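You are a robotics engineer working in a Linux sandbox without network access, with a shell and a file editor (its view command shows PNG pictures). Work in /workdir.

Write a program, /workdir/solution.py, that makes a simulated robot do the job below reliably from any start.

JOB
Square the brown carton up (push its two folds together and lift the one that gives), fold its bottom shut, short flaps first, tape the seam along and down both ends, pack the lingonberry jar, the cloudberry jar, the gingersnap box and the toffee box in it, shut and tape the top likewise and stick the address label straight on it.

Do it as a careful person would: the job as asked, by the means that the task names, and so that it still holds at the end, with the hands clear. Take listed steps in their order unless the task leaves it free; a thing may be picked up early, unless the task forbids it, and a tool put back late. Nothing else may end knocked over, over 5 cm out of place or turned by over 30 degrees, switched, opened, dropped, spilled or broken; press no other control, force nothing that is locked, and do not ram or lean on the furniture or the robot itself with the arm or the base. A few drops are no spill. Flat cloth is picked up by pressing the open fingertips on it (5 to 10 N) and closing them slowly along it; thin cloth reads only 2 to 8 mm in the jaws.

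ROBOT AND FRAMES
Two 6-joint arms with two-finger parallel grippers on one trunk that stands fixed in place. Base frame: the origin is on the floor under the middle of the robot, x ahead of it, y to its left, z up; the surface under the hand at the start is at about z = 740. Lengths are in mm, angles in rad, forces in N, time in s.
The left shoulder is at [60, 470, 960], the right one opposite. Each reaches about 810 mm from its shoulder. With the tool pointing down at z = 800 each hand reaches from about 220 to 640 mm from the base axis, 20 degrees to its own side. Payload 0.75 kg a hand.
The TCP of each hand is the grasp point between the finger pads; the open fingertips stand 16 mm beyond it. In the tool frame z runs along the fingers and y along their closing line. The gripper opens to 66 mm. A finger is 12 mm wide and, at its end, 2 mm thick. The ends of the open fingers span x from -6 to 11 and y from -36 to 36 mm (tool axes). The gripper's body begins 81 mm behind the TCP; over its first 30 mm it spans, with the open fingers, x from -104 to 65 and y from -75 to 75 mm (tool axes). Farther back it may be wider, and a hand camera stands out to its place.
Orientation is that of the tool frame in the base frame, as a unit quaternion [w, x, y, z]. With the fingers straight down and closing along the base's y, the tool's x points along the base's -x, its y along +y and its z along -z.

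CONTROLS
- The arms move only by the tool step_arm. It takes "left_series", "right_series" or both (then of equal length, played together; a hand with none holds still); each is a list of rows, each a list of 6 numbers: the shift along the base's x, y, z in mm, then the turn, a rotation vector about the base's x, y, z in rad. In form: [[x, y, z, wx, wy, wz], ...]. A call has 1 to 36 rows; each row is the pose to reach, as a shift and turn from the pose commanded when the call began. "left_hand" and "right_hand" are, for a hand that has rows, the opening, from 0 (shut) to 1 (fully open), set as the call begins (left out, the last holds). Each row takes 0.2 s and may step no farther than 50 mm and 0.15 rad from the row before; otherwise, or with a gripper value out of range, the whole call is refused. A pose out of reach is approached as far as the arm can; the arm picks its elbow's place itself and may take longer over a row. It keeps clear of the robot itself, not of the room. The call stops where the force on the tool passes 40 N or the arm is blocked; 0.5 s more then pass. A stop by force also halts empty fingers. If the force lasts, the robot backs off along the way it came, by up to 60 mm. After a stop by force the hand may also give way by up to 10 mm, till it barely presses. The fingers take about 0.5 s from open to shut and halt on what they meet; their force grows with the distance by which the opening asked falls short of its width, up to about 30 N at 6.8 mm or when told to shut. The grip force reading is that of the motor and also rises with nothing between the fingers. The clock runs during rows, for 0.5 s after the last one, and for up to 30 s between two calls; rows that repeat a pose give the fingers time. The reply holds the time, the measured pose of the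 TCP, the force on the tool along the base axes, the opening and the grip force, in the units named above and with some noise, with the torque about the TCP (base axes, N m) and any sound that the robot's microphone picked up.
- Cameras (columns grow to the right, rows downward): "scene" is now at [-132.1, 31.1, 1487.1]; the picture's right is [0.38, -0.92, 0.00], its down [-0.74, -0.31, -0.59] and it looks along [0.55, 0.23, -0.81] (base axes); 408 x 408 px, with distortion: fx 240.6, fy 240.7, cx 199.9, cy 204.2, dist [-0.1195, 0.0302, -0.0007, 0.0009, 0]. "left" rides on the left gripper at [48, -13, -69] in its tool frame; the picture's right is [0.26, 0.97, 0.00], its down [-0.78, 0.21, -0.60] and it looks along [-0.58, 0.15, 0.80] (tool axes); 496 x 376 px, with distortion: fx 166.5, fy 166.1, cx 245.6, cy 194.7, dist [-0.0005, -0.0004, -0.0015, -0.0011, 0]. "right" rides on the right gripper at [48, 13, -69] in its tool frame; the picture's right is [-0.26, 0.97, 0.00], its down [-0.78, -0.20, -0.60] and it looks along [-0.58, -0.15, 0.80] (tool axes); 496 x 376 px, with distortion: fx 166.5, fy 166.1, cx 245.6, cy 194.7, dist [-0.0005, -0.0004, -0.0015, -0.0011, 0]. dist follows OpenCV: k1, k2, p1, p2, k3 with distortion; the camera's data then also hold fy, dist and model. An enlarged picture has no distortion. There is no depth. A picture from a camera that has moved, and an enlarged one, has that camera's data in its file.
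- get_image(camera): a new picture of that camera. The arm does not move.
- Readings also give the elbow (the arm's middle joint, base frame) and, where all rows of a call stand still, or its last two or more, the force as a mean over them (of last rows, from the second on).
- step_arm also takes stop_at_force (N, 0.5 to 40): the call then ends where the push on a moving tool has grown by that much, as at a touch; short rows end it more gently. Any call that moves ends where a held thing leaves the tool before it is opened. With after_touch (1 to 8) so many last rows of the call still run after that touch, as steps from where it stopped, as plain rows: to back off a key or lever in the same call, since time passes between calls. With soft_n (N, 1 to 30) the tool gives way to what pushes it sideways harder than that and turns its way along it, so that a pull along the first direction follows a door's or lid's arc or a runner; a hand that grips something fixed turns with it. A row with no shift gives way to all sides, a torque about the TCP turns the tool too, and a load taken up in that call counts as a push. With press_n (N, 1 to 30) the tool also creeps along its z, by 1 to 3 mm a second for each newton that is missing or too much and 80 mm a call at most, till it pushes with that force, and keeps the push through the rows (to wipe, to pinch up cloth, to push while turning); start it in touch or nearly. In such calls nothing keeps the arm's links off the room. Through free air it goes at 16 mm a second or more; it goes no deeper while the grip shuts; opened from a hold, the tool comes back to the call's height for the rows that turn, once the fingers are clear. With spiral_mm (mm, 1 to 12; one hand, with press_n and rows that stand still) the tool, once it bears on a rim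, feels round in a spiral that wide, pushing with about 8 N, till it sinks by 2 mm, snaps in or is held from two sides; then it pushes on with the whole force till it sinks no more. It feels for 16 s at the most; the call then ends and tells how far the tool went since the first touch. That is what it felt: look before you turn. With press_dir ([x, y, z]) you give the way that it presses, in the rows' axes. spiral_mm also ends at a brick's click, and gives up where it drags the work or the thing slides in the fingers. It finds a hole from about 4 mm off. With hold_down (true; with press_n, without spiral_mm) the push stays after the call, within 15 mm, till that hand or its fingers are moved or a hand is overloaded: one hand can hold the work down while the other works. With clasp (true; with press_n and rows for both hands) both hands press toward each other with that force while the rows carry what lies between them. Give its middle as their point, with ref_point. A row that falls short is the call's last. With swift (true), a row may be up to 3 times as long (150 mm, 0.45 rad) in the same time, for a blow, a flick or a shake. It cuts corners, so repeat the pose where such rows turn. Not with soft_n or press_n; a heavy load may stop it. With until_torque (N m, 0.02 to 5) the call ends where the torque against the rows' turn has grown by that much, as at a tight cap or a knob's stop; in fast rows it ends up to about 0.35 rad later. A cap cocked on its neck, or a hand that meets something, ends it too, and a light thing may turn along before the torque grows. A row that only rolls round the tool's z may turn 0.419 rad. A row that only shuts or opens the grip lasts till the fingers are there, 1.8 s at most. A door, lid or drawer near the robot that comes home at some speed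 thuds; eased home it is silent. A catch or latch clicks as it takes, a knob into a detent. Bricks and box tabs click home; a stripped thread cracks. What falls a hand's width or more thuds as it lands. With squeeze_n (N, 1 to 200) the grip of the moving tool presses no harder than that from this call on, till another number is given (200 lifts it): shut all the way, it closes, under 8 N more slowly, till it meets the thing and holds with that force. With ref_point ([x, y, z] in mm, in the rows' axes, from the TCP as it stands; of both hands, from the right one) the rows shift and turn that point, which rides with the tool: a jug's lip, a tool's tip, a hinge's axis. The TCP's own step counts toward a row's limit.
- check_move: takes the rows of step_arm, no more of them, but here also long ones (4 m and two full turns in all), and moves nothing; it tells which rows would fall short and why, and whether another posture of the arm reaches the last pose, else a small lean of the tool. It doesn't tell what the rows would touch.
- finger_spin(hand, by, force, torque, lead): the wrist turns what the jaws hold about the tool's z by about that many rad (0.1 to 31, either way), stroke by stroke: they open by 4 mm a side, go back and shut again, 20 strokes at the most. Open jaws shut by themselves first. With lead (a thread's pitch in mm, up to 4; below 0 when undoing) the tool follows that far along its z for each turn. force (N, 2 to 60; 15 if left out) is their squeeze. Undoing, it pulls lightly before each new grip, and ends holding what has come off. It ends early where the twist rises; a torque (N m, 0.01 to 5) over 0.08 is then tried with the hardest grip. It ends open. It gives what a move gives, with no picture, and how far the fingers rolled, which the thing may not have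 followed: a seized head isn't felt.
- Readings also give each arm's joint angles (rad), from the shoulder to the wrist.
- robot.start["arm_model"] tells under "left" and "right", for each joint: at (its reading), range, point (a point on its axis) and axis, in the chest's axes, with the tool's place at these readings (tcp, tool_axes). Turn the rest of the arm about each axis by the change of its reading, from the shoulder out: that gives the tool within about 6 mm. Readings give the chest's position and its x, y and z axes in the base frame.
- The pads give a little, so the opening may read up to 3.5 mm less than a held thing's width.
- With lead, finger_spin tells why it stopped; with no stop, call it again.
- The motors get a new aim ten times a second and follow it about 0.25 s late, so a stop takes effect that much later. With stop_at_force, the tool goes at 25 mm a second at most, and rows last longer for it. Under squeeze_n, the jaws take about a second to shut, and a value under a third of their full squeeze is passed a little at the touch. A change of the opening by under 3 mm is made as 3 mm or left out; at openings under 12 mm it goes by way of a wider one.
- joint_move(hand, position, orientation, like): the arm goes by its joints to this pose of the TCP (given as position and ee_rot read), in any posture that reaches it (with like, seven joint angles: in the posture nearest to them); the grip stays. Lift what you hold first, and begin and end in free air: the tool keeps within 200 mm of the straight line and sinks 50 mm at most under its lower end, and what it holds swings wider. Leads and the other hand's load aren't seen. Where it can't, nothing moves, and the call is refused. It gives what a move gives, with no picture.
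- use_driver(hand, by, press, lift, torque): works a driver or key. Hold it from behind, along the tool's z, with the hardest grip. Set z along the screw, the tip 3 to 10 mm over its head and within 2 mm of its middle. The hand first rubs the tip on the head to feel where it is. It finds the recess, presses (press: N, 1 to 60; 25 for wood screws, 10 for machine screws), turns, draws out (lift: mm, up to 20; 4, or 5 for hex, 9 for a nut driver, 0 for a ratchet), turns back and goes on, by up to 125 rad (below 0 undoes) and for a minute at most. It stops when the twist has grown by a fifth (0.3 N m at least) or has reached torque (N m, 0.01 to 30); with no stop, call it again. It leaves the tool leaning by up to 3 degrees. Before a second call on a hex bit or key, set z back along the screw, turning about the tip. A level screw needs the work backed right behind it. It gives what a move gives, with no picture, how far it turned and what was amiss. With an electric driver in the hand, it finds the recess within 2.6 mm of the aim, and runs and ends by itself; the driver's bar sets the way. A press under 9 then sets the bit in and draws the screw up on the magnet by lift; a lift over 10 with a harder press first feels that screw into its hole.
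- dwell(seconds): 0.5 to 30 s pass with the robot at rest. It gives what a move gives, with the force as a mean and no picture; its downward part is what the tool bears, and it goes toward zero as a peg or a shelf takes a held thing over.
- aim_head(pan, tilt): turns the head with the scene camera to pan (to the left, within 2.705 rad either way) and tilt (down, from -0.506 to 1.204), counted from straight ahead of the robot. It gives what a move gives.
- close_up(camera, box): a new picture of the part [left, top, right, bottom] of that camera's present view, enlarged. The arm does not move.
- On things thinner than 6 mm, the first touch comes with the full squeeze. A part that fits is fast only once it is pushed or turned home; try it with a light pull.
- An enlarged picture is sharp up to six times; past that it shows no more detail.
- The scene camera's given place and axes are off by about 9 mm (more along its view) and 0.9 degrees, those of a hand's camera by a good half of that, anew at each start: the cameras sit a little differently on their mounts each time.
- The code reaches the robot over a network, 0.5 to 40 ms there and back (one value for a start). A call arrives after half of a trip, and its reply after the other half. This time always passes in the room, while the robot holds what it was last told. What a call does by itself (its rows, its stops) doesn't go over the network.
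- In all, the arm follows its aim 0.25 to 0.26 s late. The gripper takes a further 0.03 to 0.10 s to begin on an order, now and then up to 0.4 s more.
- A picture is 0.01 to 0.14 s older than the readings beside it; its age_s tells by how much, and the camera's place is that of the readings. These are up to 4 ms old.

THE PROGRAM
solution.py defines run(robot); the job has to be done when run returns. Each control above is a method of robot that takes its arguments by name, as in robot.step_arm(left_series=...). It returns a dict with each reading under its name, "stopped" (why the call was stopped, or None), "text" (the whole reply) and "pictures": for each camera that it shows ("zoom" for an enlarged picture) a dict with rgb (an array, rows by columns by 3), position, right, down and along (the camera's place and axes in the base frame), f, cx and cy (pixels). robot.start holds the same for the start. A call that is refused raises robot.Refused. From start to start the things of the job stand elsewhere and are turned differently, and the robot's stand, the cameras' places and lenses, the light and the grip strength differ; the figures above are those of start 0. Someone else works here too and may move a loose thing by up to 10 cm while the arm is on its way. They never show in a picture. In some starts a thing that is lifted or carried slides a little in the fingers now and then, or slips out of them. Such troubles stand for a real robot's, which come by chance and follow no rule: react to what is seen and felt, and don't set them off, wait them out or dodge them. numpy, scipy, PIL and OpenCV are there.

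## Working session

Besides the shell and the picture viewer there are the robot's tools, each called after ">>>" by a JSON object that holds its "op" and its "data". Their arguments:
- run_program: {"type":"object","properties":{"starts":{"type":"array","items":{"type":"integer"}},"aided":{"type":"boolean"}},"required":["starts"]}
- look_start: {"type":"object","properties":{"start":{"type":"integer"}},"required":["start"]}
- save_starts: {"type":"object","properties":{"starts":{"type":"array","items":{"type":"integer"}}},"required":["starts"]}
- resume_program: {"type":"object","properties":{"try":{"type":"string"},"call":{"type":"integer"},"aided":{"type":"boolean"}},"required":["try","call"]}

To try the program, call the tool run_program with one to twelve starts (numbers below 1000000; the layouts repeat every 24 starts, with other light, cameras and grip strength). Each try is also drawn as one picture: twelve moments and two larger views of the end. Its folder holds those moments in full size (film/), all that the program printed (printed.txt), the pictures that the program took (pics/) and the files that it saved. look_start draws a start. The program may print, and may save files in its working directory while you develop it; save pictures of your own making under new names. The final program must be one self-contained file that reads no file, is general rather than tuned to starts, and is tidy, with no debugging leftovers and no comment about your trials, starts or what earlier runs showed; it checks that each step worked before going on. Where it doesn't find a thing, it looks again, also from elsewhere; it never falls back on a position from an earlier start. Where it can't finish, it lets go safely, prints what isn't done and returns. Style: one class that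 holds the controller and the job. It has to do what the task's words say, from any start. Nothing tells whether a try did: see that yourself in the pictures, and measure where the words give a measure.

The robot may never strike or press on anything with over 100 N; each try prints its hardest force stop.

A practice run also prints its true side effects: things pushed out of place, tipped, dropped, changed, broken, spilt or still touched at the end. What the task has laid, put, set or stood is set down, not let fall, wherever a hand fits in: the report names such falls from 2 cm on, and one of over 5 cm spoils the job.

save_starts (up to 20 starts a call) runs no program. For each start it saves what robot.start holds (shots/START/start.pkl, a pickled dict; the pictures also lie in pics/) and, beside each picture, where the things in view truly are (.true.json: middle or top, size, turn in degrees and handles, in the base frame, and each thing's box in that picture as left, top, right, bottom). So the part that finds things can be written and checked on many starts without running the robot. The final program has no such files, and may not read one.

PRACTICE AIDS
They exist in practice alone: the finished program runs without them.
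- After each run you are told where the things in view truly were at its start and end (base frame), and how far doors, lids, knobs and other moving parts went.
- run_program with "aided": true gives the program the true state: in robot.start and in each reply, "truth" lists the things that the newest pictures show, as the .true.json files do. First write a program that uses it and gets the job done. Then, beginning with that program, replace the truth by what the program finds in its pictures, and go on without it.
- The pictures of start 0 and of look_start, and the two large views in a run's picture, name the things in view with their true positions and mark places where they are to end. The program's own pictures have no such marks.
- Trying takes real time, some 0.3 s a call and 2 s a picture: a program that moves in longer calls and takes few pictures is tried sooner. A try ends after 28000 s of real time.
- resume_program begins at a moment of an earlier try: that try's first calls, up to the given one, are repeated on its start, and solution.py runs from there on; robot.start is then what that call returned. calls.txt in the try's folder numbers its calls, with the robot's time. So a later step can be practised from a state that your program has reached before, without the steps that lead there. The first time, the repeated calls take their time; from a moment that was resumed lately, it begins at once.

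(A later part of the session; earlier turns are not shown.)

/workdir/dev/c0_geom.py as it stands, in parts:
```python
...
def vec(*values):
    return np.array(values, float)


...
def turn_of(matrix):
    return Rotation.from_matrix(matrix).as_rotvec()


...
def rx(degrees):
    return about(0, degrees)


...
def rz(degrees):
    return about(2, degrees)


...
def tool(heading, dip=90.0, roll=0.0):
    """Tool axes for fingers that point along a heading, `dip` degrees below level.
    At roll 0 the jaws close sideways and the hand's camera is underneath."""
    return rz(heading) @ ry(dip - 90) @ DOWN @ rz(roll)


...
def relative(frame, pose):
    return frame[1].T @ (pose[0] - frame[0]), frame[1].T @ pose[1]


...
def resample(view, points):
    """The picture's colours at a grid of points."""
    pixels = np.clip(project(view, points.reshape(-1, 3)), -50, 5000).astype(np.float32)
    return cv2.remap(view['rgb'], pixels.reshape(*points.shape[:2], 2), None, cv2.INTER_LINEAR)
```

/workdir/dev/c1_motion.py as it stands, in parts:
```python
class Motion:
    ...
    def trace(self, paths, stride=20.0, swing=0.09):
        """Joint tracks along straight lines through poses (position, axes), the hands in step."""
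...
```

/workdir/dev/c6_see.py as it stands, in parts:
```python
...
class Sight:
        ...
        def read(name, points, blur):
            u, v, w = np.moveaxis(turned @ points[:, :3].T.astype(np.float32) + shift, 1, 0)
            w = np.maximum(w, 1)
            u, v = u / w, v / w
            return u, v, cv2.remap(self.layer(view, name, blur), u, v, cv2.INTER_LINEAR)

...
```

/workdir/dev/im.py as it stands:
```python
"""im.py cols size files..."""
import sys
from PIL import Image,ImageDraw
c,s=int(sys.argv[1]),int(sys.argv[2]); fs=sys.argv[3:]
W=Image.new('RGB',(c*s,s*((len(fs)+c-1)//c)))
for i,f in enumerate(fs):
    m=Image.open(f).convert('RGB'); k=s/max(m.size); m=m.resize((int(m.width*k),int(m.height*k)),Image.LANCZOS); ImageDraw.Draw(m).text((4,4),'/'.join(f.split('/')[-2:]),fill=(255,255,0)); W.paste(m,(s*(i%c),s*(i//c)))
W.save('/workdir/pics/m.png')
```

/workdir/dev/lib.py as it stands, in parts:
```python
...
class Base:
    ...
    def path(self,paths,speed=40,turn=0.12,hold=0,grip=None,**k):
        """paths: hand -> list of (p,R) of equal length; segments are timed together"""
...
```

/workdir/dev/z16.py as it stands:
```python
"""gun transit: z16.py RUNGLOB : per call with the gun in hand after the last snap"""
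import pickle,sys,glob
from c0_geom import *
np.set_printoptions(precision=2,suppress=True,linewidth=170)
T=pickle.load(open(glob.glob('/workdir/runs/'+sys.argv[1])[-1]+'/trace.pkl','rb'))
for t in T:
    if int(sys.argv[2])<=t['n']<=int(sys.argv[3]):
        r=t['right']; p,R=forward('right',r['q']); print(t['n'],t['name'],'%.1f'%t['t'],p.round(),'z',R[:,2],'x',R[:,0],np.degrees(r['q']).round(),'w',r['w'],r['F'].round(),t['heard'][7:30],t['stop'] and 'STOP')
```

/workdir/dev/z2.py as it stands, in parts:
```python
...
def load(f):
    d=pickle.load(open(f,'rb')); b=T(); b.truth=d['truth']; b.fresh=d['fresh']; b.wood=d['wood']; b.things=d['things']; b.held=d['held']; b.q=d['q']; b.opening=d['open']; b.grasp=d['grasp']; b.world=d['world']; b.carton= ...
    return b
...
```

```bash
cd /workdir/dev && cat c1_motion.py | sed -n '20,214p'; ls ../runs/129_start206/s2[1-4]* ../runs/117_start165/s*thing* ../runs/121_start197 | head -60 | tr '\n' ' '
```

```text
            self.resync(hand)

    # ------------------------------------------------------------------ arms

    def call(self, name, **arguments):
        reply = getattr(self.robot, name)(**arguments)
        if 'left_position' in reply:
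            self.reading = reply
        return reply

    def heard(self):
        return ' '.join(line for line in self.reading['text'].splitlines() if line.startswith('heard'))

    def read_joints(self, hand):
        return np.delete(np.array(self.reading[hand + '_joint angles'], float), 2)

    def joints(self, hand):
        return self.read_joints(hand) + self.joint_error[hand]

    def pose(self, hand):
        return forward(hand, self.joints(hand))

    def aimed(self, hand):
        return forward(hand, self.aim[hand])

    def width(self, hand):
        return self.reading[hand + '_gripper_width']

    def restart(self, hand):
        """Take the arm's present pose as the commanded one."""
        self.aim[hand] = self.joints(hand)
        self.sent[hand] = self.read_joints(hand)
        self.slack[hand] = np.zeros(6)
        self.trim[hand] = np.zeros(6)

    def resync(self, hand):
        """In free air: reckon the commanded pose anew from the reading."""
        self.aim[hand] = self.joints(hand)
        self.trim[hand] = np.zeros(6)
        self.sent[hand] = self.order(hand, self.aim[hand])

    def order(self, hand, q):
        """The joint command that brings the soft, rubbing joints to the true angles q."""
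        self.slack[hand] = np.clip(self.slack[hand] + (q - self.aim[hand]) / 0.002, -1, 1)
        self.trim[hand] = self.trim[hand] * np.exp(-np.abs(q - self.aim[hand]) / 0.08)
        self.aim[hand] = q
        weight = arm_weight(hand, q)
        order = q - self.joint_error[hand] + self.SAG * weight + self.trim[hand]
        if hand == 'right' and self.grasp is not None:
            order = order + self.GIVE * joint_torques(*joint_axes(hand, q), within(forward(hand, q), self.grasp)[0], 4.0 * UP)
        if hand in self.push:
            order = order + self.GIVE * joint_torques(*joint_axes(hand, q), *within(forward(hand, q), self.push[hand]))
        return order + self.slack[hand] * (self.RUB + self.RUB_LOADED * np.abs(weight))

    def send(self, orders, grips=None, **options):
        """Play lists of joint commands; says whether the arms went through without a stop."""
        hands = list(orders)
        self.opening.update(grips or {})
        last = {h: self.sent[h] for h in hands}
        rows = []
        for step in zip(*orders.values()):
            step = dict(zip(hands, step))
            parts = max(self.row_count(h, last[h], step[h]) for h in hands)
            rows += [{h: last[h] + (step[h] - last[h]) * (k + 1) / parts for h in hands} for k in range(parts)]
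            last = step
        while rows:
            series = {h: [] for h in hands}
            begin = {h: forward(h, self.sent[h]) for h in hands}
            count = 0
            for row in rows[:36]:
                poses = {h: forward(h, row[h]) for h in hands}
                turns = {h: turn_of(poses[h][1] @ begin[h][1].T) for h in hands}
                if max(np.linalg.norm(t) for t in turns.values()) > 2.8:
                    break
                for h in hands:
                    series[h].append([float(v) for v in (*(poses[h][0] - begin[h][0]), *turns[h])])
                count += 1
            arguments = {h + '_series': series[h] for h in hands}
            arguments.update({h + '_hand': float(np.clip(w / 66.0, 0, 1)) for h, w in (grips or {}).items()})
            if self.call('step_arm', **arguments, **options)['stopped']:
                for h in hands:
                    self.restart(h)
                return False
            self.sent.update(rows[count - 1])
            rows = rows[count:]
            if any(f'{h} hand out of reach' in self.reading['text'] and np.abs(self.sent[h] - self.read_joints(h)).max() > 0.1 for h in hands):
                for h in hands:
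                    self.resync(h)
                return False
        return True

    @staticmethod
    def row_count(hand, q0, q1):
        p, r = forward(hand, np.linspace(q0, q1, 7))
        turns = turn_of(r[1:] @ np.swapaxes(r[:-1], 1, 2))
        return max(1, math.ceil(6 * max(np.linalg.norm(np.diff(p, axis=0), axis=1).max() / 46,
                                        np.linalg.norm(turns, axis=1).max() / 0.138)))

    def play(self, tracks, grips=None, rest=0, **options):
        """Play lists of true joint angles, one list a hand; the shorter list waits at its end."""
        length = max(len(t) for t in tracks.values()) + rest
        return self.send({h: [self.order(h, t[min(i, len(t) - 1)]) for i in range(length)] for h, t in tracks.items()}, grips, **options)

    def leap(self, hand, goals):
        """Go by the joints, the only sure way through the straight wrist, to the first posture that the robot accepts;
        gives its number, or None if the arm doesn't get there."""
        for k, q in enumerate(goals):
            order = self.order(hand, q)
            position, axes = forward(hand, order)
            with contextlib.suppress(self.robot.Refused):
                went = not self.call('joint_move', hand=hand, position=position.tolist(), like=np.insert(order, 2, 0).tolist(),
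                                     orientation=np.roll(Rotation.from_matrix(axes).as_quat(), 1).tolist())['stopped']
                self.sent[hand] = order
                break
        else:
            went = self.send({hand: list(np.linspace(self.sent[hand], order, 9)[1:])})
        if went and np.abs(self.joints(hand) - q).max() < 0.15:
            return k
        return self.resync(hand)

    def trace(self, paths, stride=20.0, swing=0.09):
        """Joint tracks along straight lines through poses (position, axes), the hands in step."""
        tracks = {}
        for hand, poses in subdivide({h: [self.aimed(h), *p] for h, p in paths.items()}, stride, swing).items():
            track, room = inverse(hand, *poses, np.sign(self.aim[hand][4]))
            if room[1:].min() < min(-11, room[0] - 1) or np.abs(np.diff(track, axis=0)).max() > 1.2:
                raise Failed(f'the {hand} hand cannot reach {np.round(paths[hand][-1][0])}')
            tracks[hand] = list(track[1:])
        return tracks

    def follow(self, paths, stride=20.0, swing=0.09, grips=None, **options):
        """Go along straight lines through poses. The joints' friction can feign a push, so one stop is passed over."""
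        tracks = self.trace(paths, stride, swing)
        if not self.play(tracks, grips, **options):
            done = int(np.argmin(sum(np.abs(np.array(t) - self.aim[h]).sum(axis=1) for h, t in tracks.items())))
            if not self.play({h: t[done:] for h, t in tracks.items()}, grips, **options):
                raise Failed(f'the {" or the ".join(paths)} hand is held up')

    def grip(self, grips, rows=3, **options):
        return self.send({h: [self.sent[h]] * rows for h in grips}, grips, **options)

    def bear(self, forces):
        """Let the fingertips press with about these forces, which turn with the hands, from now on; None ends it."""
        for share in (1, 0.75, 0.5):
            for hand, force in forces.items():
                self.push.pop(hand, None)
                if force is not None:
                    self.push[hand] = TIP * UP, share * self.aimed(hand)[1].T @ force
            if self.send({h: list(np.linspace(self.sent[h], self.order(h, self.aim[h]), 6)[1:]) for h in forces}):
                return

    def lag(self, hand):
        """How far the TCP is behind its aim."""
        return self.aimed(hand)[0] - self.pose(hand)[0]

    def take_in(self, hand, part):
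        """In free air: put a part of the lag down to the commanded pose, which is known only by reckoning."""
        position, axes = forward(hand, self.sent[hand])
        twist = turn_of(self.pose(hand)[1] @ self.aimed(hand)[1].T)
        axes = turn(part * twist * (np.linalg.norm(twist) > 0.025)) @ axes
        self.sent[hand] = inverse(hand, position - part * self.lag(hand), axes, np.sign(self.sent[hand][4]))[0]

    def settle(self, *hands, within=1.5):
        """In free air: take out what is left between aim and reading."""
        for _ in range(2):
            orders = {}
            for h in hands:
                miss = self.aim[h] - self.joints(h)
                if np.linalg.norm(self.lag(h)) > within or np.abs(miss).max() > 0.015 * within:
                    moving = np.abs(miss) > 0.002
                    self.trim[h] = self.trim[h] + np.where(moving, 0.8 * miss, 0)
                    self.slack[h] = np.where(moving, np.sign(miss), self.slack[h])
                    orders[h] = list(np.linspace(self.sent[h], self.order(h, self.aim[h]), 5)[1:])
            if orders:
                self.send(orders)

    # --------------------------------------------------------------- cameras

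    def corrected(self, camera, picture, q=None, joint_error=None, mount=None):
        """A picture with its camera's true place."""
        mount = self.mount_error[camera] if mount is None else mount
        if camera == 'scene':
            axes = np.column_stack([picture['right'], picture['down'], picture['along']])
            return displaced(picture, picture['position'] + axes @ mount[:3], axes @ turn(mount[3:]) @ axes.T)
        q = self.read_joints(camera) if q is None else q
        joint_error = self.joint_error[camera] if joint_error is None else joint_error
        (p0, r0), (p1, r1) = forward(camera, q), forward(camera, q + joint_error)
        return displaced(picture, p1 + r1 @ (r0.T @ (picture['position'] - p0) + mount[:3]), r1 @ turn(mount[3:]) @ r0.T)

    def picture(self, camera):
        return self.call('get_image', camera=camera)['pictures'][camera]

    def enlarged(self, camera, box):
        return self.call('close_up', camera=camera, box=[int(round(v)) for v in box])['pictures']['zoom']

../runs/117_start165/s156_thing.png ../runs/117_start165/s159_thing.png ../runs/117_start165/s161_thing.png ../runs/117_start165/s238_thing.png ../runs/117_start165/s244_thing.png ../runs/117_start165/s247_thing.png ../runs/117_start165/s249_thing.png ../runs/117_start165/s322_thing.png ../runs/117_start165/s324_thing.png ../runs/117_start165/s326_thing.png ../runs/117_start165/s328_thing.png ../runs/117_start165/s330_thing.png ../runs/117_start165/s332_thing.png ../runs/117_start165/s334_thing.png ../runs/117_start165/s337_thing.png ../runs/117_start165/s339_thing.png ../runs/117_start165/s341_thing.png ../runs/117_start165/s343_thing.png ../runs/117_start165/s344_thing.png ../runs/117_start165/s345_thing.png ../runs/117_start165/s346_thing.png ../runs/117_start165/s347_thing.png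 ../runs/117_start165/s412_thing.png ../runs/117_start165/s414_thing.png ../runs/117_start165/s416_thing.png ../runs/117_start165/s429_thing.png ../runs/117_start165/s431_thing.png ../runs/117_start165/s434_thing.png ../runs/117_start165/s449_thing.png ../runs/117_start165/s451_thing.png ../runs/117_start165/s454_thing.png ../runs/117_start165/s469_thing.png ../runs/117_start165/s471_thing.png ../runs/117_start165/s473_thing.png ../runs/117_start165/s475_thing.png ../runs/117_start165/s477_thing.png ../runs/117_start165/s479_thing.png ../runs/117_start165/s481_thing.png ../runs/117_start165/s484_thing.png ../runs/117_start165/s486_thing.png ../runs/117_start165/s488_thing.png ../runs/117_start165/s490_thing.png ../runs/117_start165/s491_thing.png ../runs/117_start165/s492_thing.png ../runs/117_start165/s493_thing.png ../runs/117_start165/s494_thing.png ../runs/117_start165/s496_thing.png ../runs/117_start165/s498_thing.png ../runs/117_start165/s511_thing.png ../runs/117_start165/s513_thing.png ../runs/117_start165/s515_thing.png ../runs/117_start165/s529_thing.png ../runs/117_start165/s531_thing.png ../runs/117_start165/s533_thing.png ../runs/117_start165/s546_thing.png ../runs/117_start165/s548_thing.png ../runs/117_start165/s550_thing.png ../runs/117_start165/s566_thing.png ../runs/117_start165/s568_thing.png ../runs/117_start165/s571_thing.png 
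```

```bash
cd /workdir/dev && python3 im.py 3 420 ../runs/129_start206/s218_grasp2.png ../runs/129_start206/s236_thing.png ../runs/129_start206/s240_thing.png ../runs/117_start165/s326_thing.png ../runs/117_start165/s328_thing.png ../runs/117_start165/s330_thing.png; sed -n '120,150p' c6_see.py; grep -n "marks_of(\|things\['gun'\]\|'gun'" c*.py | cut -c1-170 | grep -v '^c5'; python3 - <<'EOF'
import pickle,glob
for f in ('129_start206/d240_thing.pkl','117_start165/d328_thing.pkl'):
    d=pickle.load(open('/workdir/runs/'+f,'rb')); print(d['truth']['blue tape gun'])
EOF
```

```text
        if (name, blur) not in view['layers']:
            if name == 'edges':
                plain = view['edges'] * math.hypot(1, blur / 1.3)
            else:
                plain = np.max([np.exp(-0.5 * (((view['colours'] - np.minimum(middle, view['lightest'])) / spread)**2).sum(axis=2))
                                for middle, spread in np.reshape(np.float32(HUES[name]), (-1, 2, 3))], axis=0)
            view['layers'][name, blur] = cv2.GaussianBlur(plain, (0, 0), blur)
        return view['layers'][name, blur]

    def likeness(self, view, marks, origins, axes, coarse=0.0):
        """How well marks that are placed at each of the frames fit the view: about 1 at best, and 0 by chance."""
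        camera = np.array([view['f'] * view['right'] + view['cx'] * view['along'],
                           view.get('fy', view['f']) * view['down'] + view['cy'] * view['along'], view['along']])
        turned, shift = (camera @ axes).astype(np.float32), ((origins - view['position']) @ camera.T).astype(np.float32)[..., None]
        blur = 0.45 * coarse * view['f'] / np.median(shift[:, 2])

        def read(name, points, blur):
            u, v, w = np.moveaxis(turned @ points[:, :3].T.astype(np.float32) + shift, 1, 0)
            w = np.maximum(w, 1)
            u, v = u / w, v / w
            return u, v, cv2.remap(self.layer(view, name, blur), u, v, cv2.INTER_LINEAR)

        edges, spots = marks
        u, v, seen = read('edges', edges, blur)
        du, dv, dw = np.moveaxis(turned @ edges[:, 3:].T.astype(np.float32), 1, 0)
        du, dv = du - u * dw, dv - v * dw
        score = np.clip((seen[..., 0] * (du * du - dv * dv) + seen[..., 1] * 2 * du * dv) / (du * du + dv * dv + 1e-6), -0.2, 1).mean(axis=1)
        if not spots:
            return score
        return 0.5 * score + 0.5 * np.mean([read(hue, points, blur / 3)[2].mean(axis=1) for hue, points in spots.items()], axis=0)

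c2_cal.py:148:        for name in ('carton', 'gun', 'label', *ITEMS):
c4_shape.py:365:        return [p for p in places if gaps(skin(placed(p, GUN), 20)[None], self.obstacles('gun'))[0] > room]
c4_shape.py:533:        free = self.obstacles('carton', 'gun', *gone)
c6_see.py:9:THINGS = {'carton': (0, -90, 50), 'gun': (GUN_HEIGHT, 0, 60), 'label': (75, -90, 50), 'leaflet': (0, -90, 40), 'tub': (0, 0, 30),
c6_see.py:11:BULK = {'gun': GUN, 'label': [block((-60, -35, -75), (60, 85, 0)), block((-38, -57, -2), (38, 0, 0))],
c6_see.py:55:def marks_of(name):
c6_see.py:68:    if name == 'gun':
c6_see.py:216:        return self.align([(view, marks_of(name))], (vec(*middle, TABLE + height), rz(yaw)), reach, swing)
c7_fit.py:46:                + [b for name in (*ITEMS, 'gun', 'label') if name not in without for b in self.world.get(name, ())])
c8_look.py:66:            if gaps(carton['frame'][0][None, None], self.obstacles('carton', 'board', 'gun', *ITEMS))[0] > 45:
c8_look.py:104:        return self.align([(view, marks_of(name))], frame, reach, 0 if 'jar' in name else min(90, 6 + reach / 3))
c8_look.py:122:        size, fixtures = np.abs(marks_of(name)[0][:, :2]).max(), self.world.get('tub', []) + self.world.get('leaflet', [])
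c8_look.py:247:        for name in ('gun', 'label', *self.unpacked()):
c8_look.py:254:                self.places = {k: v for k, v in self.places.items() if k == 'gun' or (k != 'flat' and name == 'carton')}
{'name': 'blue tape gun', 'centre': [618.5, -254.2, 767.0], 'size': [307.0, 125.0, 58.0], 'yaw': np.float64(-93.8), 'tilt': 176, 'foot_top_z': [727.0, 808.0], 'handles': [[640.7, -162.5, 761.0]]}
{'name': 'blue tape gun', 'centre': [600.1, -206.1, 767.0], 'size': [307.0, 125.0, 58.0], 'yaw': np.float64(-76.2), 'tilt': 176, 'foot_top_z': [727.0, 808.0], 'handles': [[594.5, -111.1, 761.0]]}
```

View /workdir/pics/m.png

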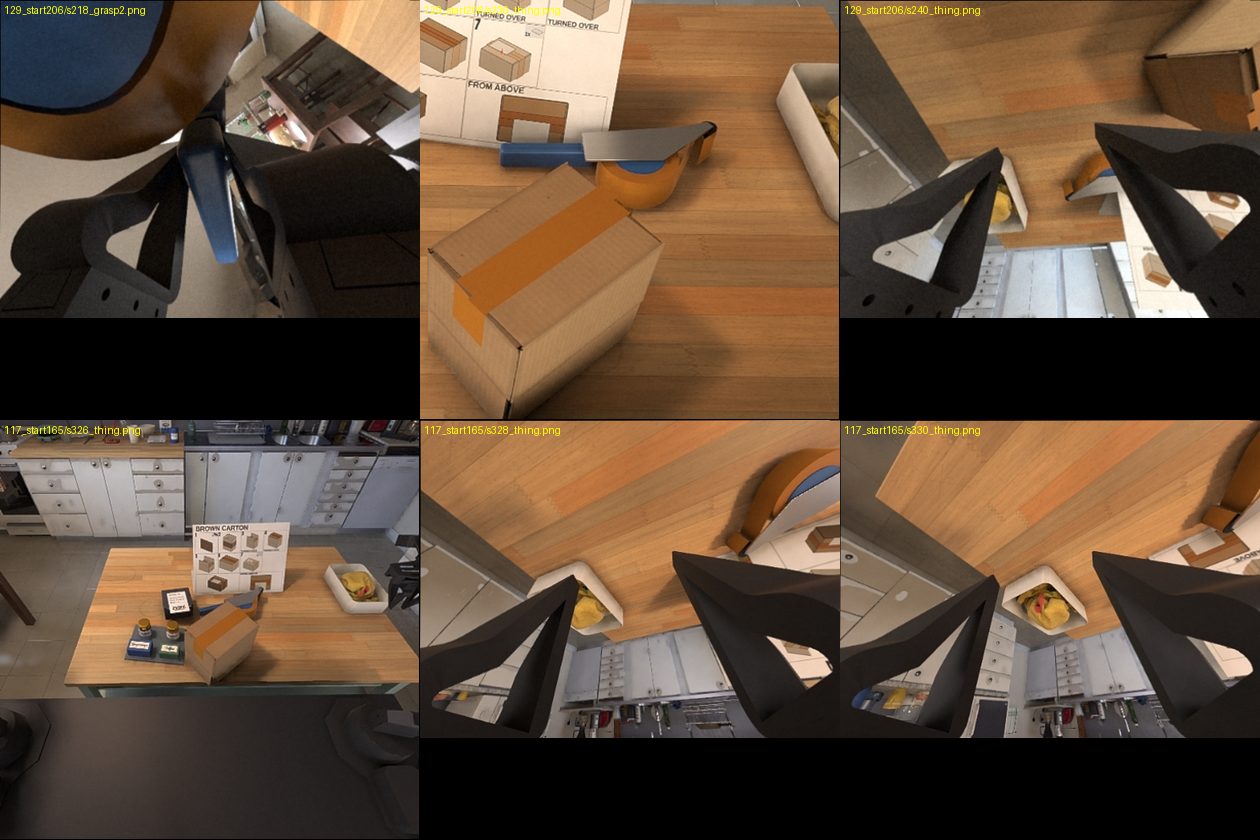

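```bash
cd /workdir/dev && python3 z16.py 129_start206 214 223; for r in 117_start165 121_start197 126_start222; do echo $r; grep -n -B6 'held thing left' ../runs/$r/log.txt 2>/dev/null | cut -c1-150 | head -9; done; python3 z16.py 117_start165 305 314 | tail -8;  python3 im.py 3 420 ../runs/129_start206/s175_grasp2.png ../runs/129_start206/s206_grasp2.png ../runs/129_start206/s218_grasp2.png; python3 - <<'EOF'
import pickle,glob,numpy as np
from c0_geom import *
np.set_printoptions(precision=1,suppress=True)
G=relative((vec(-38, -18, -4), tool(180)),(np.zeros(3),np.eye(3)))
for f in sorted(glob.glob('/workdir/runs/129_start206/d*grasp2.pkl')):
    d=pickle.load(open(f,'rb')); t=d['true']; print(f[-15:],t[0],np.degrees(turn_of(t[1]@G[1].T)),'TCP in gun',relative(t,(np.zeros(3),np.eye(3)))[0])
EOF
```

```text
214 step_arm 365.2 [169. 121. 939.] z [0.81 0.59 0.  ] x [ 0.58 -0.78 -0.23] [  96.   44.   88.   69.  -68. -121.] w 22.4 [  3. -12.  -0.]  None
215 step_arm 366.7 [169. 122. 939.] z [0.81 0.59 0.  ] x [ 0.58 -0.78 -0.23] [  96.   44.   88.   69.  -68. -121.] w 22.4 [  2. -11.   0.]  None
216 step_arm 371.0 [169. 122. 939.] z [0.81 0.59 0.  ] x [ 0.58 -0.78 -0.23] [  96.   44.   88.   69.  -68. -121.] w 22.4 [ 2. -8.  1.]  None
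217 step_arm 375.3 [ 177.  113. 1122.] z [ 0.81  0.59 -0.01] x [ 0.53 -0.73 -0.43] [  95.   24.   82.   81.  -60. -136.] w 22.4 [ -1.   2. -12.] snap None
219 step_arm 382.1 [ 392.   29. 1142.] z [ 0.67  0.71 -0.2 ] x [-0.56  0.31 -0.77] [ 61.  11.  91.  91. -14. -50.] w 21.9 [ 8. 15. -4.]  None
220 joint_move 383.5 [ 456.  -67. 1185.] z [ 0.58  0.8  -0.13] x [-0.79  0.59  0.13] [41.  3. 96. 95. 13.  0.] w 21.9 [12. 12. -4.]  None
221 step_arm 391.2 [ 451. -364. 1100.] z [ 0.41  0.9  -0.17] x [ 0.74 -0.22  0.64] [-13.  -2. 118.  86.  76. 116.] w 21.9 [0. 2. 1.]  None
222 step_arm 393.3 [ 416. -404.  992.] z [ 0.31  0.89 -0.34] x [ 0.91 -0.18  0.37] [-21.   5. 125.  74.  79. 118.] w 0.0 [-2.  0.  0.] thud STOP
223 step_arm 395.0 [ 357. -424.  919.] z [ 0.15  0.9  -0.4 ] x [ 0.99 -0.14  0.06] [-27.  12. 132.  62.  81. 121.] w 0.0 [2. 0. 3.]  None
117_start165
38-255   grasp 0.62 turn -0 err [ 2. -4.  1.] w 21.9
39-264   grasp 0.52 turn -1 err [-2. -4.  2.] w 21.9
40-293   grasp 0.59 turn -1 err [-1. -4.  2.] w 21.9
41-  >> 305 heard: snap
42-306   grasp 0.34 turn -8 err [ -3. -17.  27.] w 22.7
43-306   grasp 0.34 turn -8 err [ -3. -17.  27.] w 22.7
44:STOP 310 stopped in row 16 (right hand): the held thing left the tool; the commanded pose is now th
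--
81-444    set toffee right [ 57. -29.  25.] 91 tilt 0
121_start197
126_start222
18-   way right 4.9s [-35  34  91  43 107 128] [-32   6 109  82  68 133] [-45 -11  76  95  63 112] [-19  13  59  10  23 124] [ -7  31 120 -49 -69  87]
19-153   grasp 0.58 turn -5 err [-5. -2.  1.] w 21.8
20-182   grasp 0.71 turn -4 err [ 0. -2. -4.] w 21.8
21-  >> 194 heard: snap
22-195   grasp 0.52 turn -4 err [ -1. -11.   6.] w 22.1
23-   way right 4.2s [  94   22   85   82  -61 -137] [ 14  26  65 101  96  75] [-11  17  82  76 117 107] [-37  33  93  45 104 127]
24:STOP 199 stopped in row 14 (right hand): the held thing left the tool; the commanded pose is now th
305 step_arm 610.7 [ 236.  125. 1122.] z [ 0.87  0.5  -0.01] x [ 0.45 -0.79 -0.43] [  90.   30.   73.   83.  -60. -140.] w 22.7 [ -2.  -1. -11.] snap None
307 step_arm 615.1 [ 462.   82. 1092.] z [ 0.72  0.68 -0.16] x [-0.2  -0.02 -0.98] [ 58.  29.  74.  76. -15. -66.] w 21.9 [ 9. 14. -8.]  None
308 joint_move 616.4 [ 558.  -15. 1064.] z [ 0.59  0.75 -0.3 ] x [-0.74  0.36 -0.57] [ 39.  28.  75.  70.  13. -20.] w 21.9 [14. 11. -9.]  None
309 step_arm 624.1 [ 531. -423. 1027.] z [ 0.07  0.85 -0.52] x [0.62 0.37 0.7 ] [-15.  25.  79.  57.  91. 108.] w 21.9 [17. -4. -5.]  None
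310 step_arm 628.4 [ 444. -539.  954.] z [-0.07  0.91 -0.4 ] x [1.   0.09 0.03] [-32.  32.  88.  50. 106. 135.] w 0.0 [-0. -0.  0.] thud STOP
311 step_arm 629.5 [ 442. -538.  919.] z [-0.09  0.91 -0.4 ] x [1.  0.1 0. ] [-32.  36.  89.  48. 103. 132.] w 0.0 [ 4. -3.  4.]  None
313 step_arm 631.1 [ 441. -538.  917.] z [-0.09  0.91 -0.4 ] x [1.  0.1 0. ] [-32.  36.  89.  48. 103. 132.] w 0.0 [ 1. -2.  3.]  None
314 step_arm 632.4 [ 441. -538.  917.] z [-0.09  0.91 -0.4 ] x [ 1.   0.1 -0. ] [-32.  36.  89.  48. 103. 132.] w 30.1 [ 2. -1.  4.]  None
d156_grasp2.pkl [ 40.1 -17.1  -2.6] [-0.  -1.1  0.4] TCP in gun [-40.  -17.4  -3.4]
d175_grasp2.pkl [ 44.9 -17.3  -5.7] [-0.  -1.8  0.5] TCP in gun [-44.6 -17.7  -7.1]
d206_grasp2.pkl [ 43.7 -17.   -3.2] [-0.  -1.2  0.7] TCP in gun [-43.4 -17.5  -4.2]
d218_grasp2.pkl [ 44.8 -14.   -4.3] [0.  0.8 5.3] TCP in gun [-43.4 -18.1  -3.7]
```

View /workdir/pics/m.png

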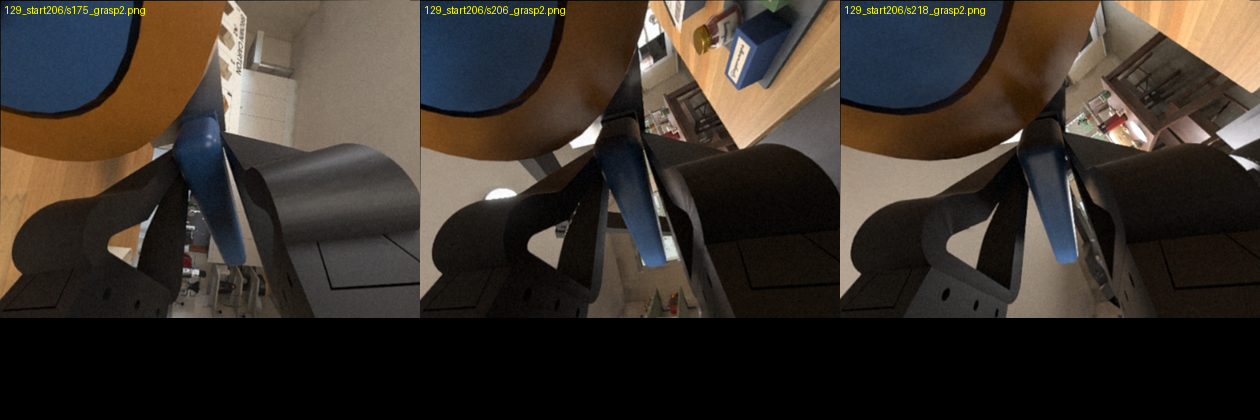

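```bash
cd /workdir/dev && cat e42.py; ls -d ../runs/12[78]*; for d in ../runs/12[78]*; do cut -c1-200 $d/printed.txt | tail -22; done; python3 z16.py 126_start222 194 200; for r in 117_start165 126_start222 129_start206; do echo $r; grep -c 'held thing left' ../runs/$r/log.txt; python3 - <<EOF
import pickle
T=pickle.load(open('/workdir/runs/$r/trace.pkl','rb'))
print([t['right'].keys() for t in T if 'right' in t][0])
EOF
done; grep -l 'held thing left' ../runs/1[12]*/log.txt | tr '\n' ' '
```

```text
def run(robot):
    b=B(robot)
    TT=pickle.load(open('/workdir/runs/126_start222/trace.pkl','rb')); T=[t for t in TT if t['n']<=198][-1]
    b.n=198
    b.places['gun']=b.things['gun']; del b.world['gun']; b.set_grasp(GUN_GRASP); b.opening['right']=22
    for h in HANDS: b.aim[h]=T[h]['q']; b.slack[h]=T[h]['slack']; b.trim[h]=T[h]['trim']; b.sent[h]=b.order(h,b.aim[h])
    q0=b.aim['right'].copy(); print(np.degrees(T['right']['aim']),np.degrees(q0))
    way=[np.radians([-11,17,82,76,117,107]),np.radians([-37,33,93,45,104,127])]
    for pace in (0.6,0.6,0.8,1.0):
        b.play({'right':b.sweep('right',way,pace)}); b.see_grasp()
        b.play({'right':b.sweep('right',[way[0],q0],pace)}); b.see_grasp()
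../runs/127_start222
../runs/128_start222
END

END

194 step_arm 374.4 [ 196.   96. 1121.] z [ 0.83  0.55 -0.03] x [ 0.49 -0.76 -0.42] [  94.   22.   85.   83.  -61. -137.] w 22.1 [ -0.  -0. -13.] snap None
196 step_arm 381.0 [ 329.  129. 1111.] z [ 0.55  0.81 -0.19] x [-0.27 -0.05 -0.96] [ 70.  23.  79.  88. -14. -73.] w 21.8 [ -5. -15.  -3.]  None
197 joint_move 382.3 [ 394.  105. 1135.] z [ 0.34  0.93 -0.14] x [-0.82  0.22 -0.52] [ 56.  24.  75.  92.  14. -36.] w 21.8 [-10. -12.  -2.]  None
198 step_arm 390.1 [ 457. -303. 1173.] z [-0.31  0.95 -0.06] x [0.23 0.13 0.97] [ -3.  20.  76.  84. 110.  96.] w 21.8 [19.  0. -1.]  None
199 step_arm 393.8 [ 451. -479. 1020.] z [-0.11  0.95 -0.31] x [0.87 0.24 0.44] [-26.  26.  88.  59. 110. 118.] w 0.0 [-4.  1. -1.] thud STOP
200 step_arm 395.9 [ 410. -562.  919.] z [-0.07  0.91 -0.4 ] x [1.   0.08 0.03] [-37.  33.  93.  45. 104. 127.] w 0.0 [ 1. -0.  4.]  None
117_start165
2
dict_keys(['q', 'aim', 'read', 'slack', 'trim', 'err', 'moved', 'F', 'T', 'w'])
126_start222
1
dict_keys(['q', 'aim', 'read', 'slack', 'trim', 'err', 'moved', 'F', 'T', 'w'])
129_start206
2
dict_keys(['q', 'aim', 'read', 'slack', 'trim', 'err', 'moved', 'F', 'T', 'w'])
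../runs/116_start158/log.txt ../runs/117_start155/log.txt ../runs/117_start163/log.txt ../runs/117_start165/log.txt ../runs/118_start170/log.txt ../runs/123_start180/log.txt ../runs/123_start196/log.txt ../runs/126_start221/log.txt ../runs/126_start222/log.txt ../runs/129_start206/log.txt 
```

```bash
cd /workdir/dev && for d in ../runs/12[78]*; do echo $d; cut -c1-160 $d/log.txt | tail -12; done; for f in $(grep -l 'held thing left' ../runs/1[12]*/log.txt); do echo $f; grep -A2 'held thing left' $f | grep -v '^--' | cut -c1-60 | tr '\n' '|'; echo; done; cat > z25.py <<'EOF'
"""return transits: worst swivel load"""
import pickle,sys,glob,os,re
from c0_geom import *
np.set_printoptions(precision=2,suppress=True,linewidth=170)
rows=[]
for D in sorted(glob.glob('/workdir/runs/1[12]?_start*')):
    if int(D.split('/')[-1][:3])<114 or not os.path.exists(D+'/trace.pkl'): continue
    T=[t for t in pickle.load(open(D+'/trace.pkl','rb')) if 'right' in t]
    for i,t in enumerate(T):
        if 'snap' in t['heard'] and 20<t['right']['w']<24:
            ws=[u['right']['w'] for u in T[max(0,i-6):i+1]]
            drop=any(u['stop'] and 'left the tool' in u['stop'] for u in T[i:i+9]) or any('thud' in u['heard'] for u in T[i:i+9])
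            rows.append((t['right']['w'],D.split('/')[-1],t['n'],drop))
rows.sort(reverse=True)
for r in rows[:22]: print(r)
print(len(rows),[r for r in rows[22:] if r[3]])
EOF
python3 z25.py
```

```text
../runs/127_start222
211   grasp 0.64 turn -6 err [-2. -4. -1.] w 21.8
zz -0.25 xz 0.56 33.3
213   grasp 0.64 turn -6 err [-1. -3. -3.] w 21.8
zz -0.31 xz 0.39 33.5
215   grasp 0.62 turn -6 err [ 1. -3. -4.] w 21.8
zz -0.37 xz 0.20 32.8
217   grasp 0.60 turn -6 err [ 0. -2. -4.] w 21.8
zz -0.41 xz 0.02 33.4
219   grasp 0.64 turn -7 err [-1. -3.  3.] w 21.8
zz -0.42 xz 0.00 33.1
221   grasp 0.58 turn -6 err [-0. -2. -2.] w 21.8
END
../runs/128_start222
[-36.9  32.7  93.5  45.2 104.3 126.9] [ -2.8  20.5  76.3  84.1 110.1  96.3]
200   grasp 0.64 turn -7 err [ 1. -2. -3.] w 21.8
202   grasp 0.67 turn -6 err [ 0. -4. -5.] w 21.8
204   grasp 0.66 turn -7 err [ 1. -1. -5.] w 21.8
206   grasp 0.67 turn -6 err [ 0. -4. -3.] w 21.8
208   grasp 0.67 turn -7 err [ 1. -5. -3.] w 21.8
210   grasp 0.69 turn -7 err [ 1. -5. -5.] w 21.8
212   grasp 0.66 turn -7 err [ 1. -1. -3.] w 21.8
214   grasp 0.69 turn -7 err [-2. -3. -3.] w 21.8
END
../runs/116_start158/log.txt
STOP 404 stopped in row 3 (left hand): the held thing left t|413    set lingon left [-150.   45.   33.] -104 tilt 0|== 414 pack 767s cpu 57|
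../runs/117_start155/log.txt
STOP 418 stopped in row 4 (left hand): the held thing left t|Mishap: the gingersnap box has slipped out.|430 830s carton 450 0.53 [ 362. -143.] -53 lean 92 [-74.  -1|
../runs/117_start163/log.txt
STOP 381 stopped in row 5 (left hand): the held thing left t|Mishap: the gingersnap box has slipped out.|393 730s carton 450 0.54 [ 363. -141.] -52 lean 91 [-66.   2|STOP 411 stopped in row 3 (left hand): the held thing left t|415    set ginger left [-184.   27.   20.] 140 tilt 0|== 416 pack 766s cpu 61|
../runs/117_start165/log.txt
STOP 310 stopped in row 16 (right hand): the held thing left|  >> 310 heard: thud|Mishap: the tape gun has slipped out.|STOP 457 stopped in row 8 (left hand): the held thing left t|Mishap: the gingersnap box has slipped out.|468 893s carton 450 0.55 [ 382. -141.] -52 lean 92 [-64.   2|
../runs/118_start170/log.txt
STOP 221 stopped in row 8 (right hand): the held thing left |228    see15 gun 0.06 [ 429. -425.] [ 23. -93.   0.] -42 til|230    see150 gun 0.64 [ 404. -334.] [-1. -1.  0.] 0 tilt 0|STOP 362 stopped in row 6 (right hand): the held thing left |Mishap: the gingersnap box has slipped out.|374 711s carton 450 0.57 [ 388. -122.] -62 lean 91 [-65.   1|
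../runs/123_start180/log.txt
STOP 300 stopped in row 8 (left hand): the held thing left t|Mishap: the gingersnap box has slipped out.|312 613s carton 450 0.58 [ 364. -142.] -52 lean 92 [-66.   1|
../runs/123_start196/log.txt
STOP 411 stopped in row 8 (left hand): the held thing left t|Mishap: the lingonberry jar has slipped out.|422 807s carton 450 0.56 [ 363. -141.] -53 lean 93 [-67.   1|
../runs/126_start221/log.txt
STOP 350 stopped in row 7 (right hand): the held thing left |Mishap: the toffee box has slipped out.|363 666s carton 450 0.55 [ 363. -142.] -52 lean 91 [-66.   2|
../runs/126_start222/log.txt
STOP 199 stopped in row 14 (right hand): the held thing left|  >> 199 heard: thud|Mishap: the tape gun has slipped out.|
../runs/129_start206/log.txt
STOP 222 stopped in row 6 (right hand): the held thing left |  >> 222 heard: thud|Mishap: the tape gun has slipped out.|STOP 474 stopped in row 8 (left hand): the held thing left t|Mishap: the lingonberry jar has slipped out.|485 819s carton 450 0.57 [ 363. -147.] -54 lean 93 [-68.   2|
(23.9, '115_start150', 712, False)
(23.8, '123_start181', 235, False)
(23.8, '123_start180', 523, False)
(23.8, '123_start180', 516, False)
(23.8, '118_start170', 214, True)
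(23.8, '114_start148', 714, False)
(23.7, '118_start175', 515, False)
(23.7, '118_start175', 509, False)
(23.6, '115_start150', 717, False)
(23.6, '115_start150', 294, False)
(23.4, '123_start191', 664, False)
(23.4, '118_start175', 217, False)
(23.4, '117_start160', 546, False)
(23.4, '117_start160', 541, False)
(23.3, '123_start193', 586, False)
(23.3, '123_start193', 581, False)
(23.2, '124_start197', 236, False)
(23.2, '115_start150', 590, False)
(23.1, '126_start209', 560, False)
(23.1, '126_start209', 555, False)
(23.1, '123_start188', 203, False)
(23.1, '118_start168', 594, False)
162 [(22.7, '117_start165', 305, True), (22.4, '129_start206', 217, True), (22.1, '126_start222', 194, True)]
```

```bash
cd /workdir/dev; sed -n '443,500p' c4_shape.py; grep -n '^HEEL\|^TOE\|HEEL =\|TOE.*=' c0_geom.py; sed -n '1,38p' c6_see.py | cut -c1-200; cat > z26.py <<'EOF'
import sys,glob,pickle,re
exec(open('z9.py').read().split("def replay")[0])
d=pickle.load(open('/workdir/runs/129_start206/d236_thing.pkl','rb')); v=d['view']
t=pickle.load(open('/workdir/runs/129_start206/d240_thing.pkl','rb'))['truth']['blue tape gun']
fr=(vec(*t['centre']),rz(t['yaw'])@rx(180))
u,w=np.meshgrid(np.arange(-180,180,.4),np.arange(-90,90,.4))
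P=fr[0]+np.dstack([u,w,0*u-27])@fr[1].T
im=resample(v,P)[...,::-1].copy()
for x in range(-160,161,20): cv2.line(im,(int((x+180)/.4),0),(int((x+180)/.4),450),(255,255,255) if x%100==0 else (90,90,90),1)
for y in range(-80,81,20): cv2.line(im,(0,int((y+90)/.4)),(900,int((y+90)/.4)),(255,255,255) if y==0 else (90,90,90),1)
cv2.imwrite('/workdir/pics/m.png',im)
EOF
python3 z26.py
```

```text
    def foot_room(self, carton, frames, without=()):
        """How far the carton keeps from other things at these frames."""
        return gaps(span(frames, carton), self.obstacles('carton', *without)).min()

    def carrying_room(self, carton, goal):
        """The room on the way to a goal; the carton needn't keep farther from anything than it is now."""
        frames = carried(carton, goal['frame'], 12)
        return min(self.foot_room(carton, frames[1:]) + max(5, 15 - self.foot_room(carton, frames[:1])), self.foot_room(goal, frames[-1:]) + 5)

    @staticmethod
    def best_of(candidates, tests, enough, least=-12.0):
        """The first candidate that has enough room in all tests, else the one with the most: its room and itself."""
        best = (least, None)
        for candidate in candidates:
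            room = np.inf
            for test in tests:
                room = min(room, test(candidate, best[0] + 1))
                if room <= best[0] + 1.5:
                    break
            else:
                best = (room, candidate)
                if room >= enough:
                    break
        return best

    def room_for(self, ways, opening, beat, without=(), **options):
        room, _, paths, _ = self.choose(ways, self.obstacles('carton', *without), [], 12, beat, openings=for_both(opening), **options)
        return room if paths else -np.inf

    def rolling_room(self, carton, goal, beat):
        return self.room_for(self.clasp_ways(carton, goal), CLASPING, beat, kink=0.4)

    def standing_place(self, lying, top, beat=-12.0):
        """Where a lying carton can be stood up."""
        y, yaw = lying['floor'][0][1], yaw_of(lying['floor'])
        if self.room_for(self.pinch_ways(lying, lying), 30, beat) < beat:
            return -np.inf, None
        places = (standing_carton(u, v, w, top) for w in (yaw, -90) for v in (y, y + 40, y - 40) for u in (330, 300, 360, 275))
        return self.best_of(places, [lambda c, b: self.carrying_room(lying, c), lambda c, b: self.room_for(self.pinch_ways(lying, c), 30, max(b, beat))], 7)

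    def turning_place(self, lying, top, beat=-12.0):
        """Where a lying carton can be turned to, so that a hand gets between it and the robot to stand it up."""
        def turned(goal, shift):
            return {**lying, **lying_carton(*(lying['floor'][0] + shift * rz((yaw + goal) / 2)[:, 0])[:2], goal, lying['lean'], top == UPRIGHT)}

        yaw = yaw_of(lying['floor'])
        least = min(self.foot_room(lying, [lying['frame']]), 12)
        places = (turned(goal, shift) for shift in (0, 30, 60, -30, 90) for goal in (-45, -55, -35, -65) if goal > yaw + 5)
        return self.best_of(places, [
            lambda c, b: self.foot_room(lying, [between(lying['frame'], c['frame'], t) for t in (0.3, 0.6, 1)]) - least + 10,
            lambda c, b: self.standing_place(c, top, max(b, beat))[0],
            lambda c, b: self.room_for(self.turn_ways(lying, c), 0, max(b, beat))], 7, beat)

    def sliding_room(self, flat, goal):
        """The room to drag the flat carton to a goal; it needn't keep farther from anything than it is now."""
        points = span([between(flat['frame'], goal['frame'], t) for t in np.linspace(0, 1, 6)], flat)
        rooms = (gaps(points, boxes) for boxes in {**self.world, 'carton': self.BODY}.values())
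        return min(room.min() + max(0, 10 - room[0]) for room in rooms)
23:TOE, HEEL = (-0.5, 0, TIP), (10.0, 0, TIP)  # the corners of their ends; the heel is on the camera's side

# Colours as logarithms beside the table's wood: lightness, red over green and green over blue, and how far they may stray.
HUES = {'card': ((-0.12, -0.01, -0.03), (0.35, 0.09, 0.14)), 'blue': ((-0.35, -0.58, -0.74), (0.5, 0.22, 0.25)),
        'green': ((-0.25, -0.5, -0.12), (0.5, 0.15, 0.2)), 'gold': ((-0.15, 0.03, 0.57), (0.6, 0.1, 0.25), (0.2, -0.17, 0.2), (0.3, 0.08, 0.25)),
        'white': ((0.58, -0.24, -0.32), (0.3, 0.12, 0.18)), 'dark': ((-0.35, -0.28, -0.39), (0.35, 0.1, 0.14)),
        'tape': ((-0.38, 0.18, 0.42), (0.45, 0.1, 0.22))}
GLARE = 249         # pixel values from here up may have been cut off
# The height of each thing's frame above the table, and the turns in which it is sought.
THINGS = {'carton': (0, -90, 50), 'gun': (GUN_HEIGHT, 0, 60), 'label': (75, -90, 50), 'leaflet': (0, -90, 40), 'tub': (0, 0, 30),
          **{name: (8 + SIZES[name][2] / 2, 0, 90 * ('box' in name)) for name in ITEMS}, 'board': (4, 0, 90)}
BULK = {'gun': GUN, 'label': [block((-60, -35, -75), (60, 85, 0)), block((-38, -57, -2), (38, 0, 0))],
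        'leaflet': placed((np.zeros(3), rx(-15)), [block((-215, 0, 0), (215, 20, 280))]),
        'tub': [block((-135, -85, 0), (135, 85, 85))], 'board': [block((-110, -85, -4), (110, 85, 4))]}


def polyline(*corners, step=12.0):
    """Points along edges, each with the edge's direction."""
    lines = []
    for a, b in zip(np.array(corners, float), np.array(corners[1:], float)):
        count = math.ceil(np.linalg.norm(b - a) / step)
        lines += [np.r_[a + (b - a) * (k + 0.5) / count, unit(b - a)] for k in range(count)]
    return np.array(lines)


def rectangle(x0, y0, x1, y1, z, step=12.0):
    return polyline((x0, y0, z), (x1, y0, z), (x1, y1, z), (x0, y1, z), (x0, y0, z), step=step)


def circle(x, y, z, radius, count=20):
    return np.array([(x + radius * cos(a), y + radius * sin(a), z, -sin(a), cos(a), 0) for a in np.arange(count) * 360 / count])


def box_edges(box, step):
    middle, axes, (x, y, z) = box
    edges = np.concatenate([rectangle(-x, -y, x, y, -z, step), rectangle(-x, -y, x, y, z, step)]
                           + [polyline((u, v, -z), (u, v, z), step=step) for u in (-x, x) for v in (-y, y)])
    return moved((middle, axes), edges)
```

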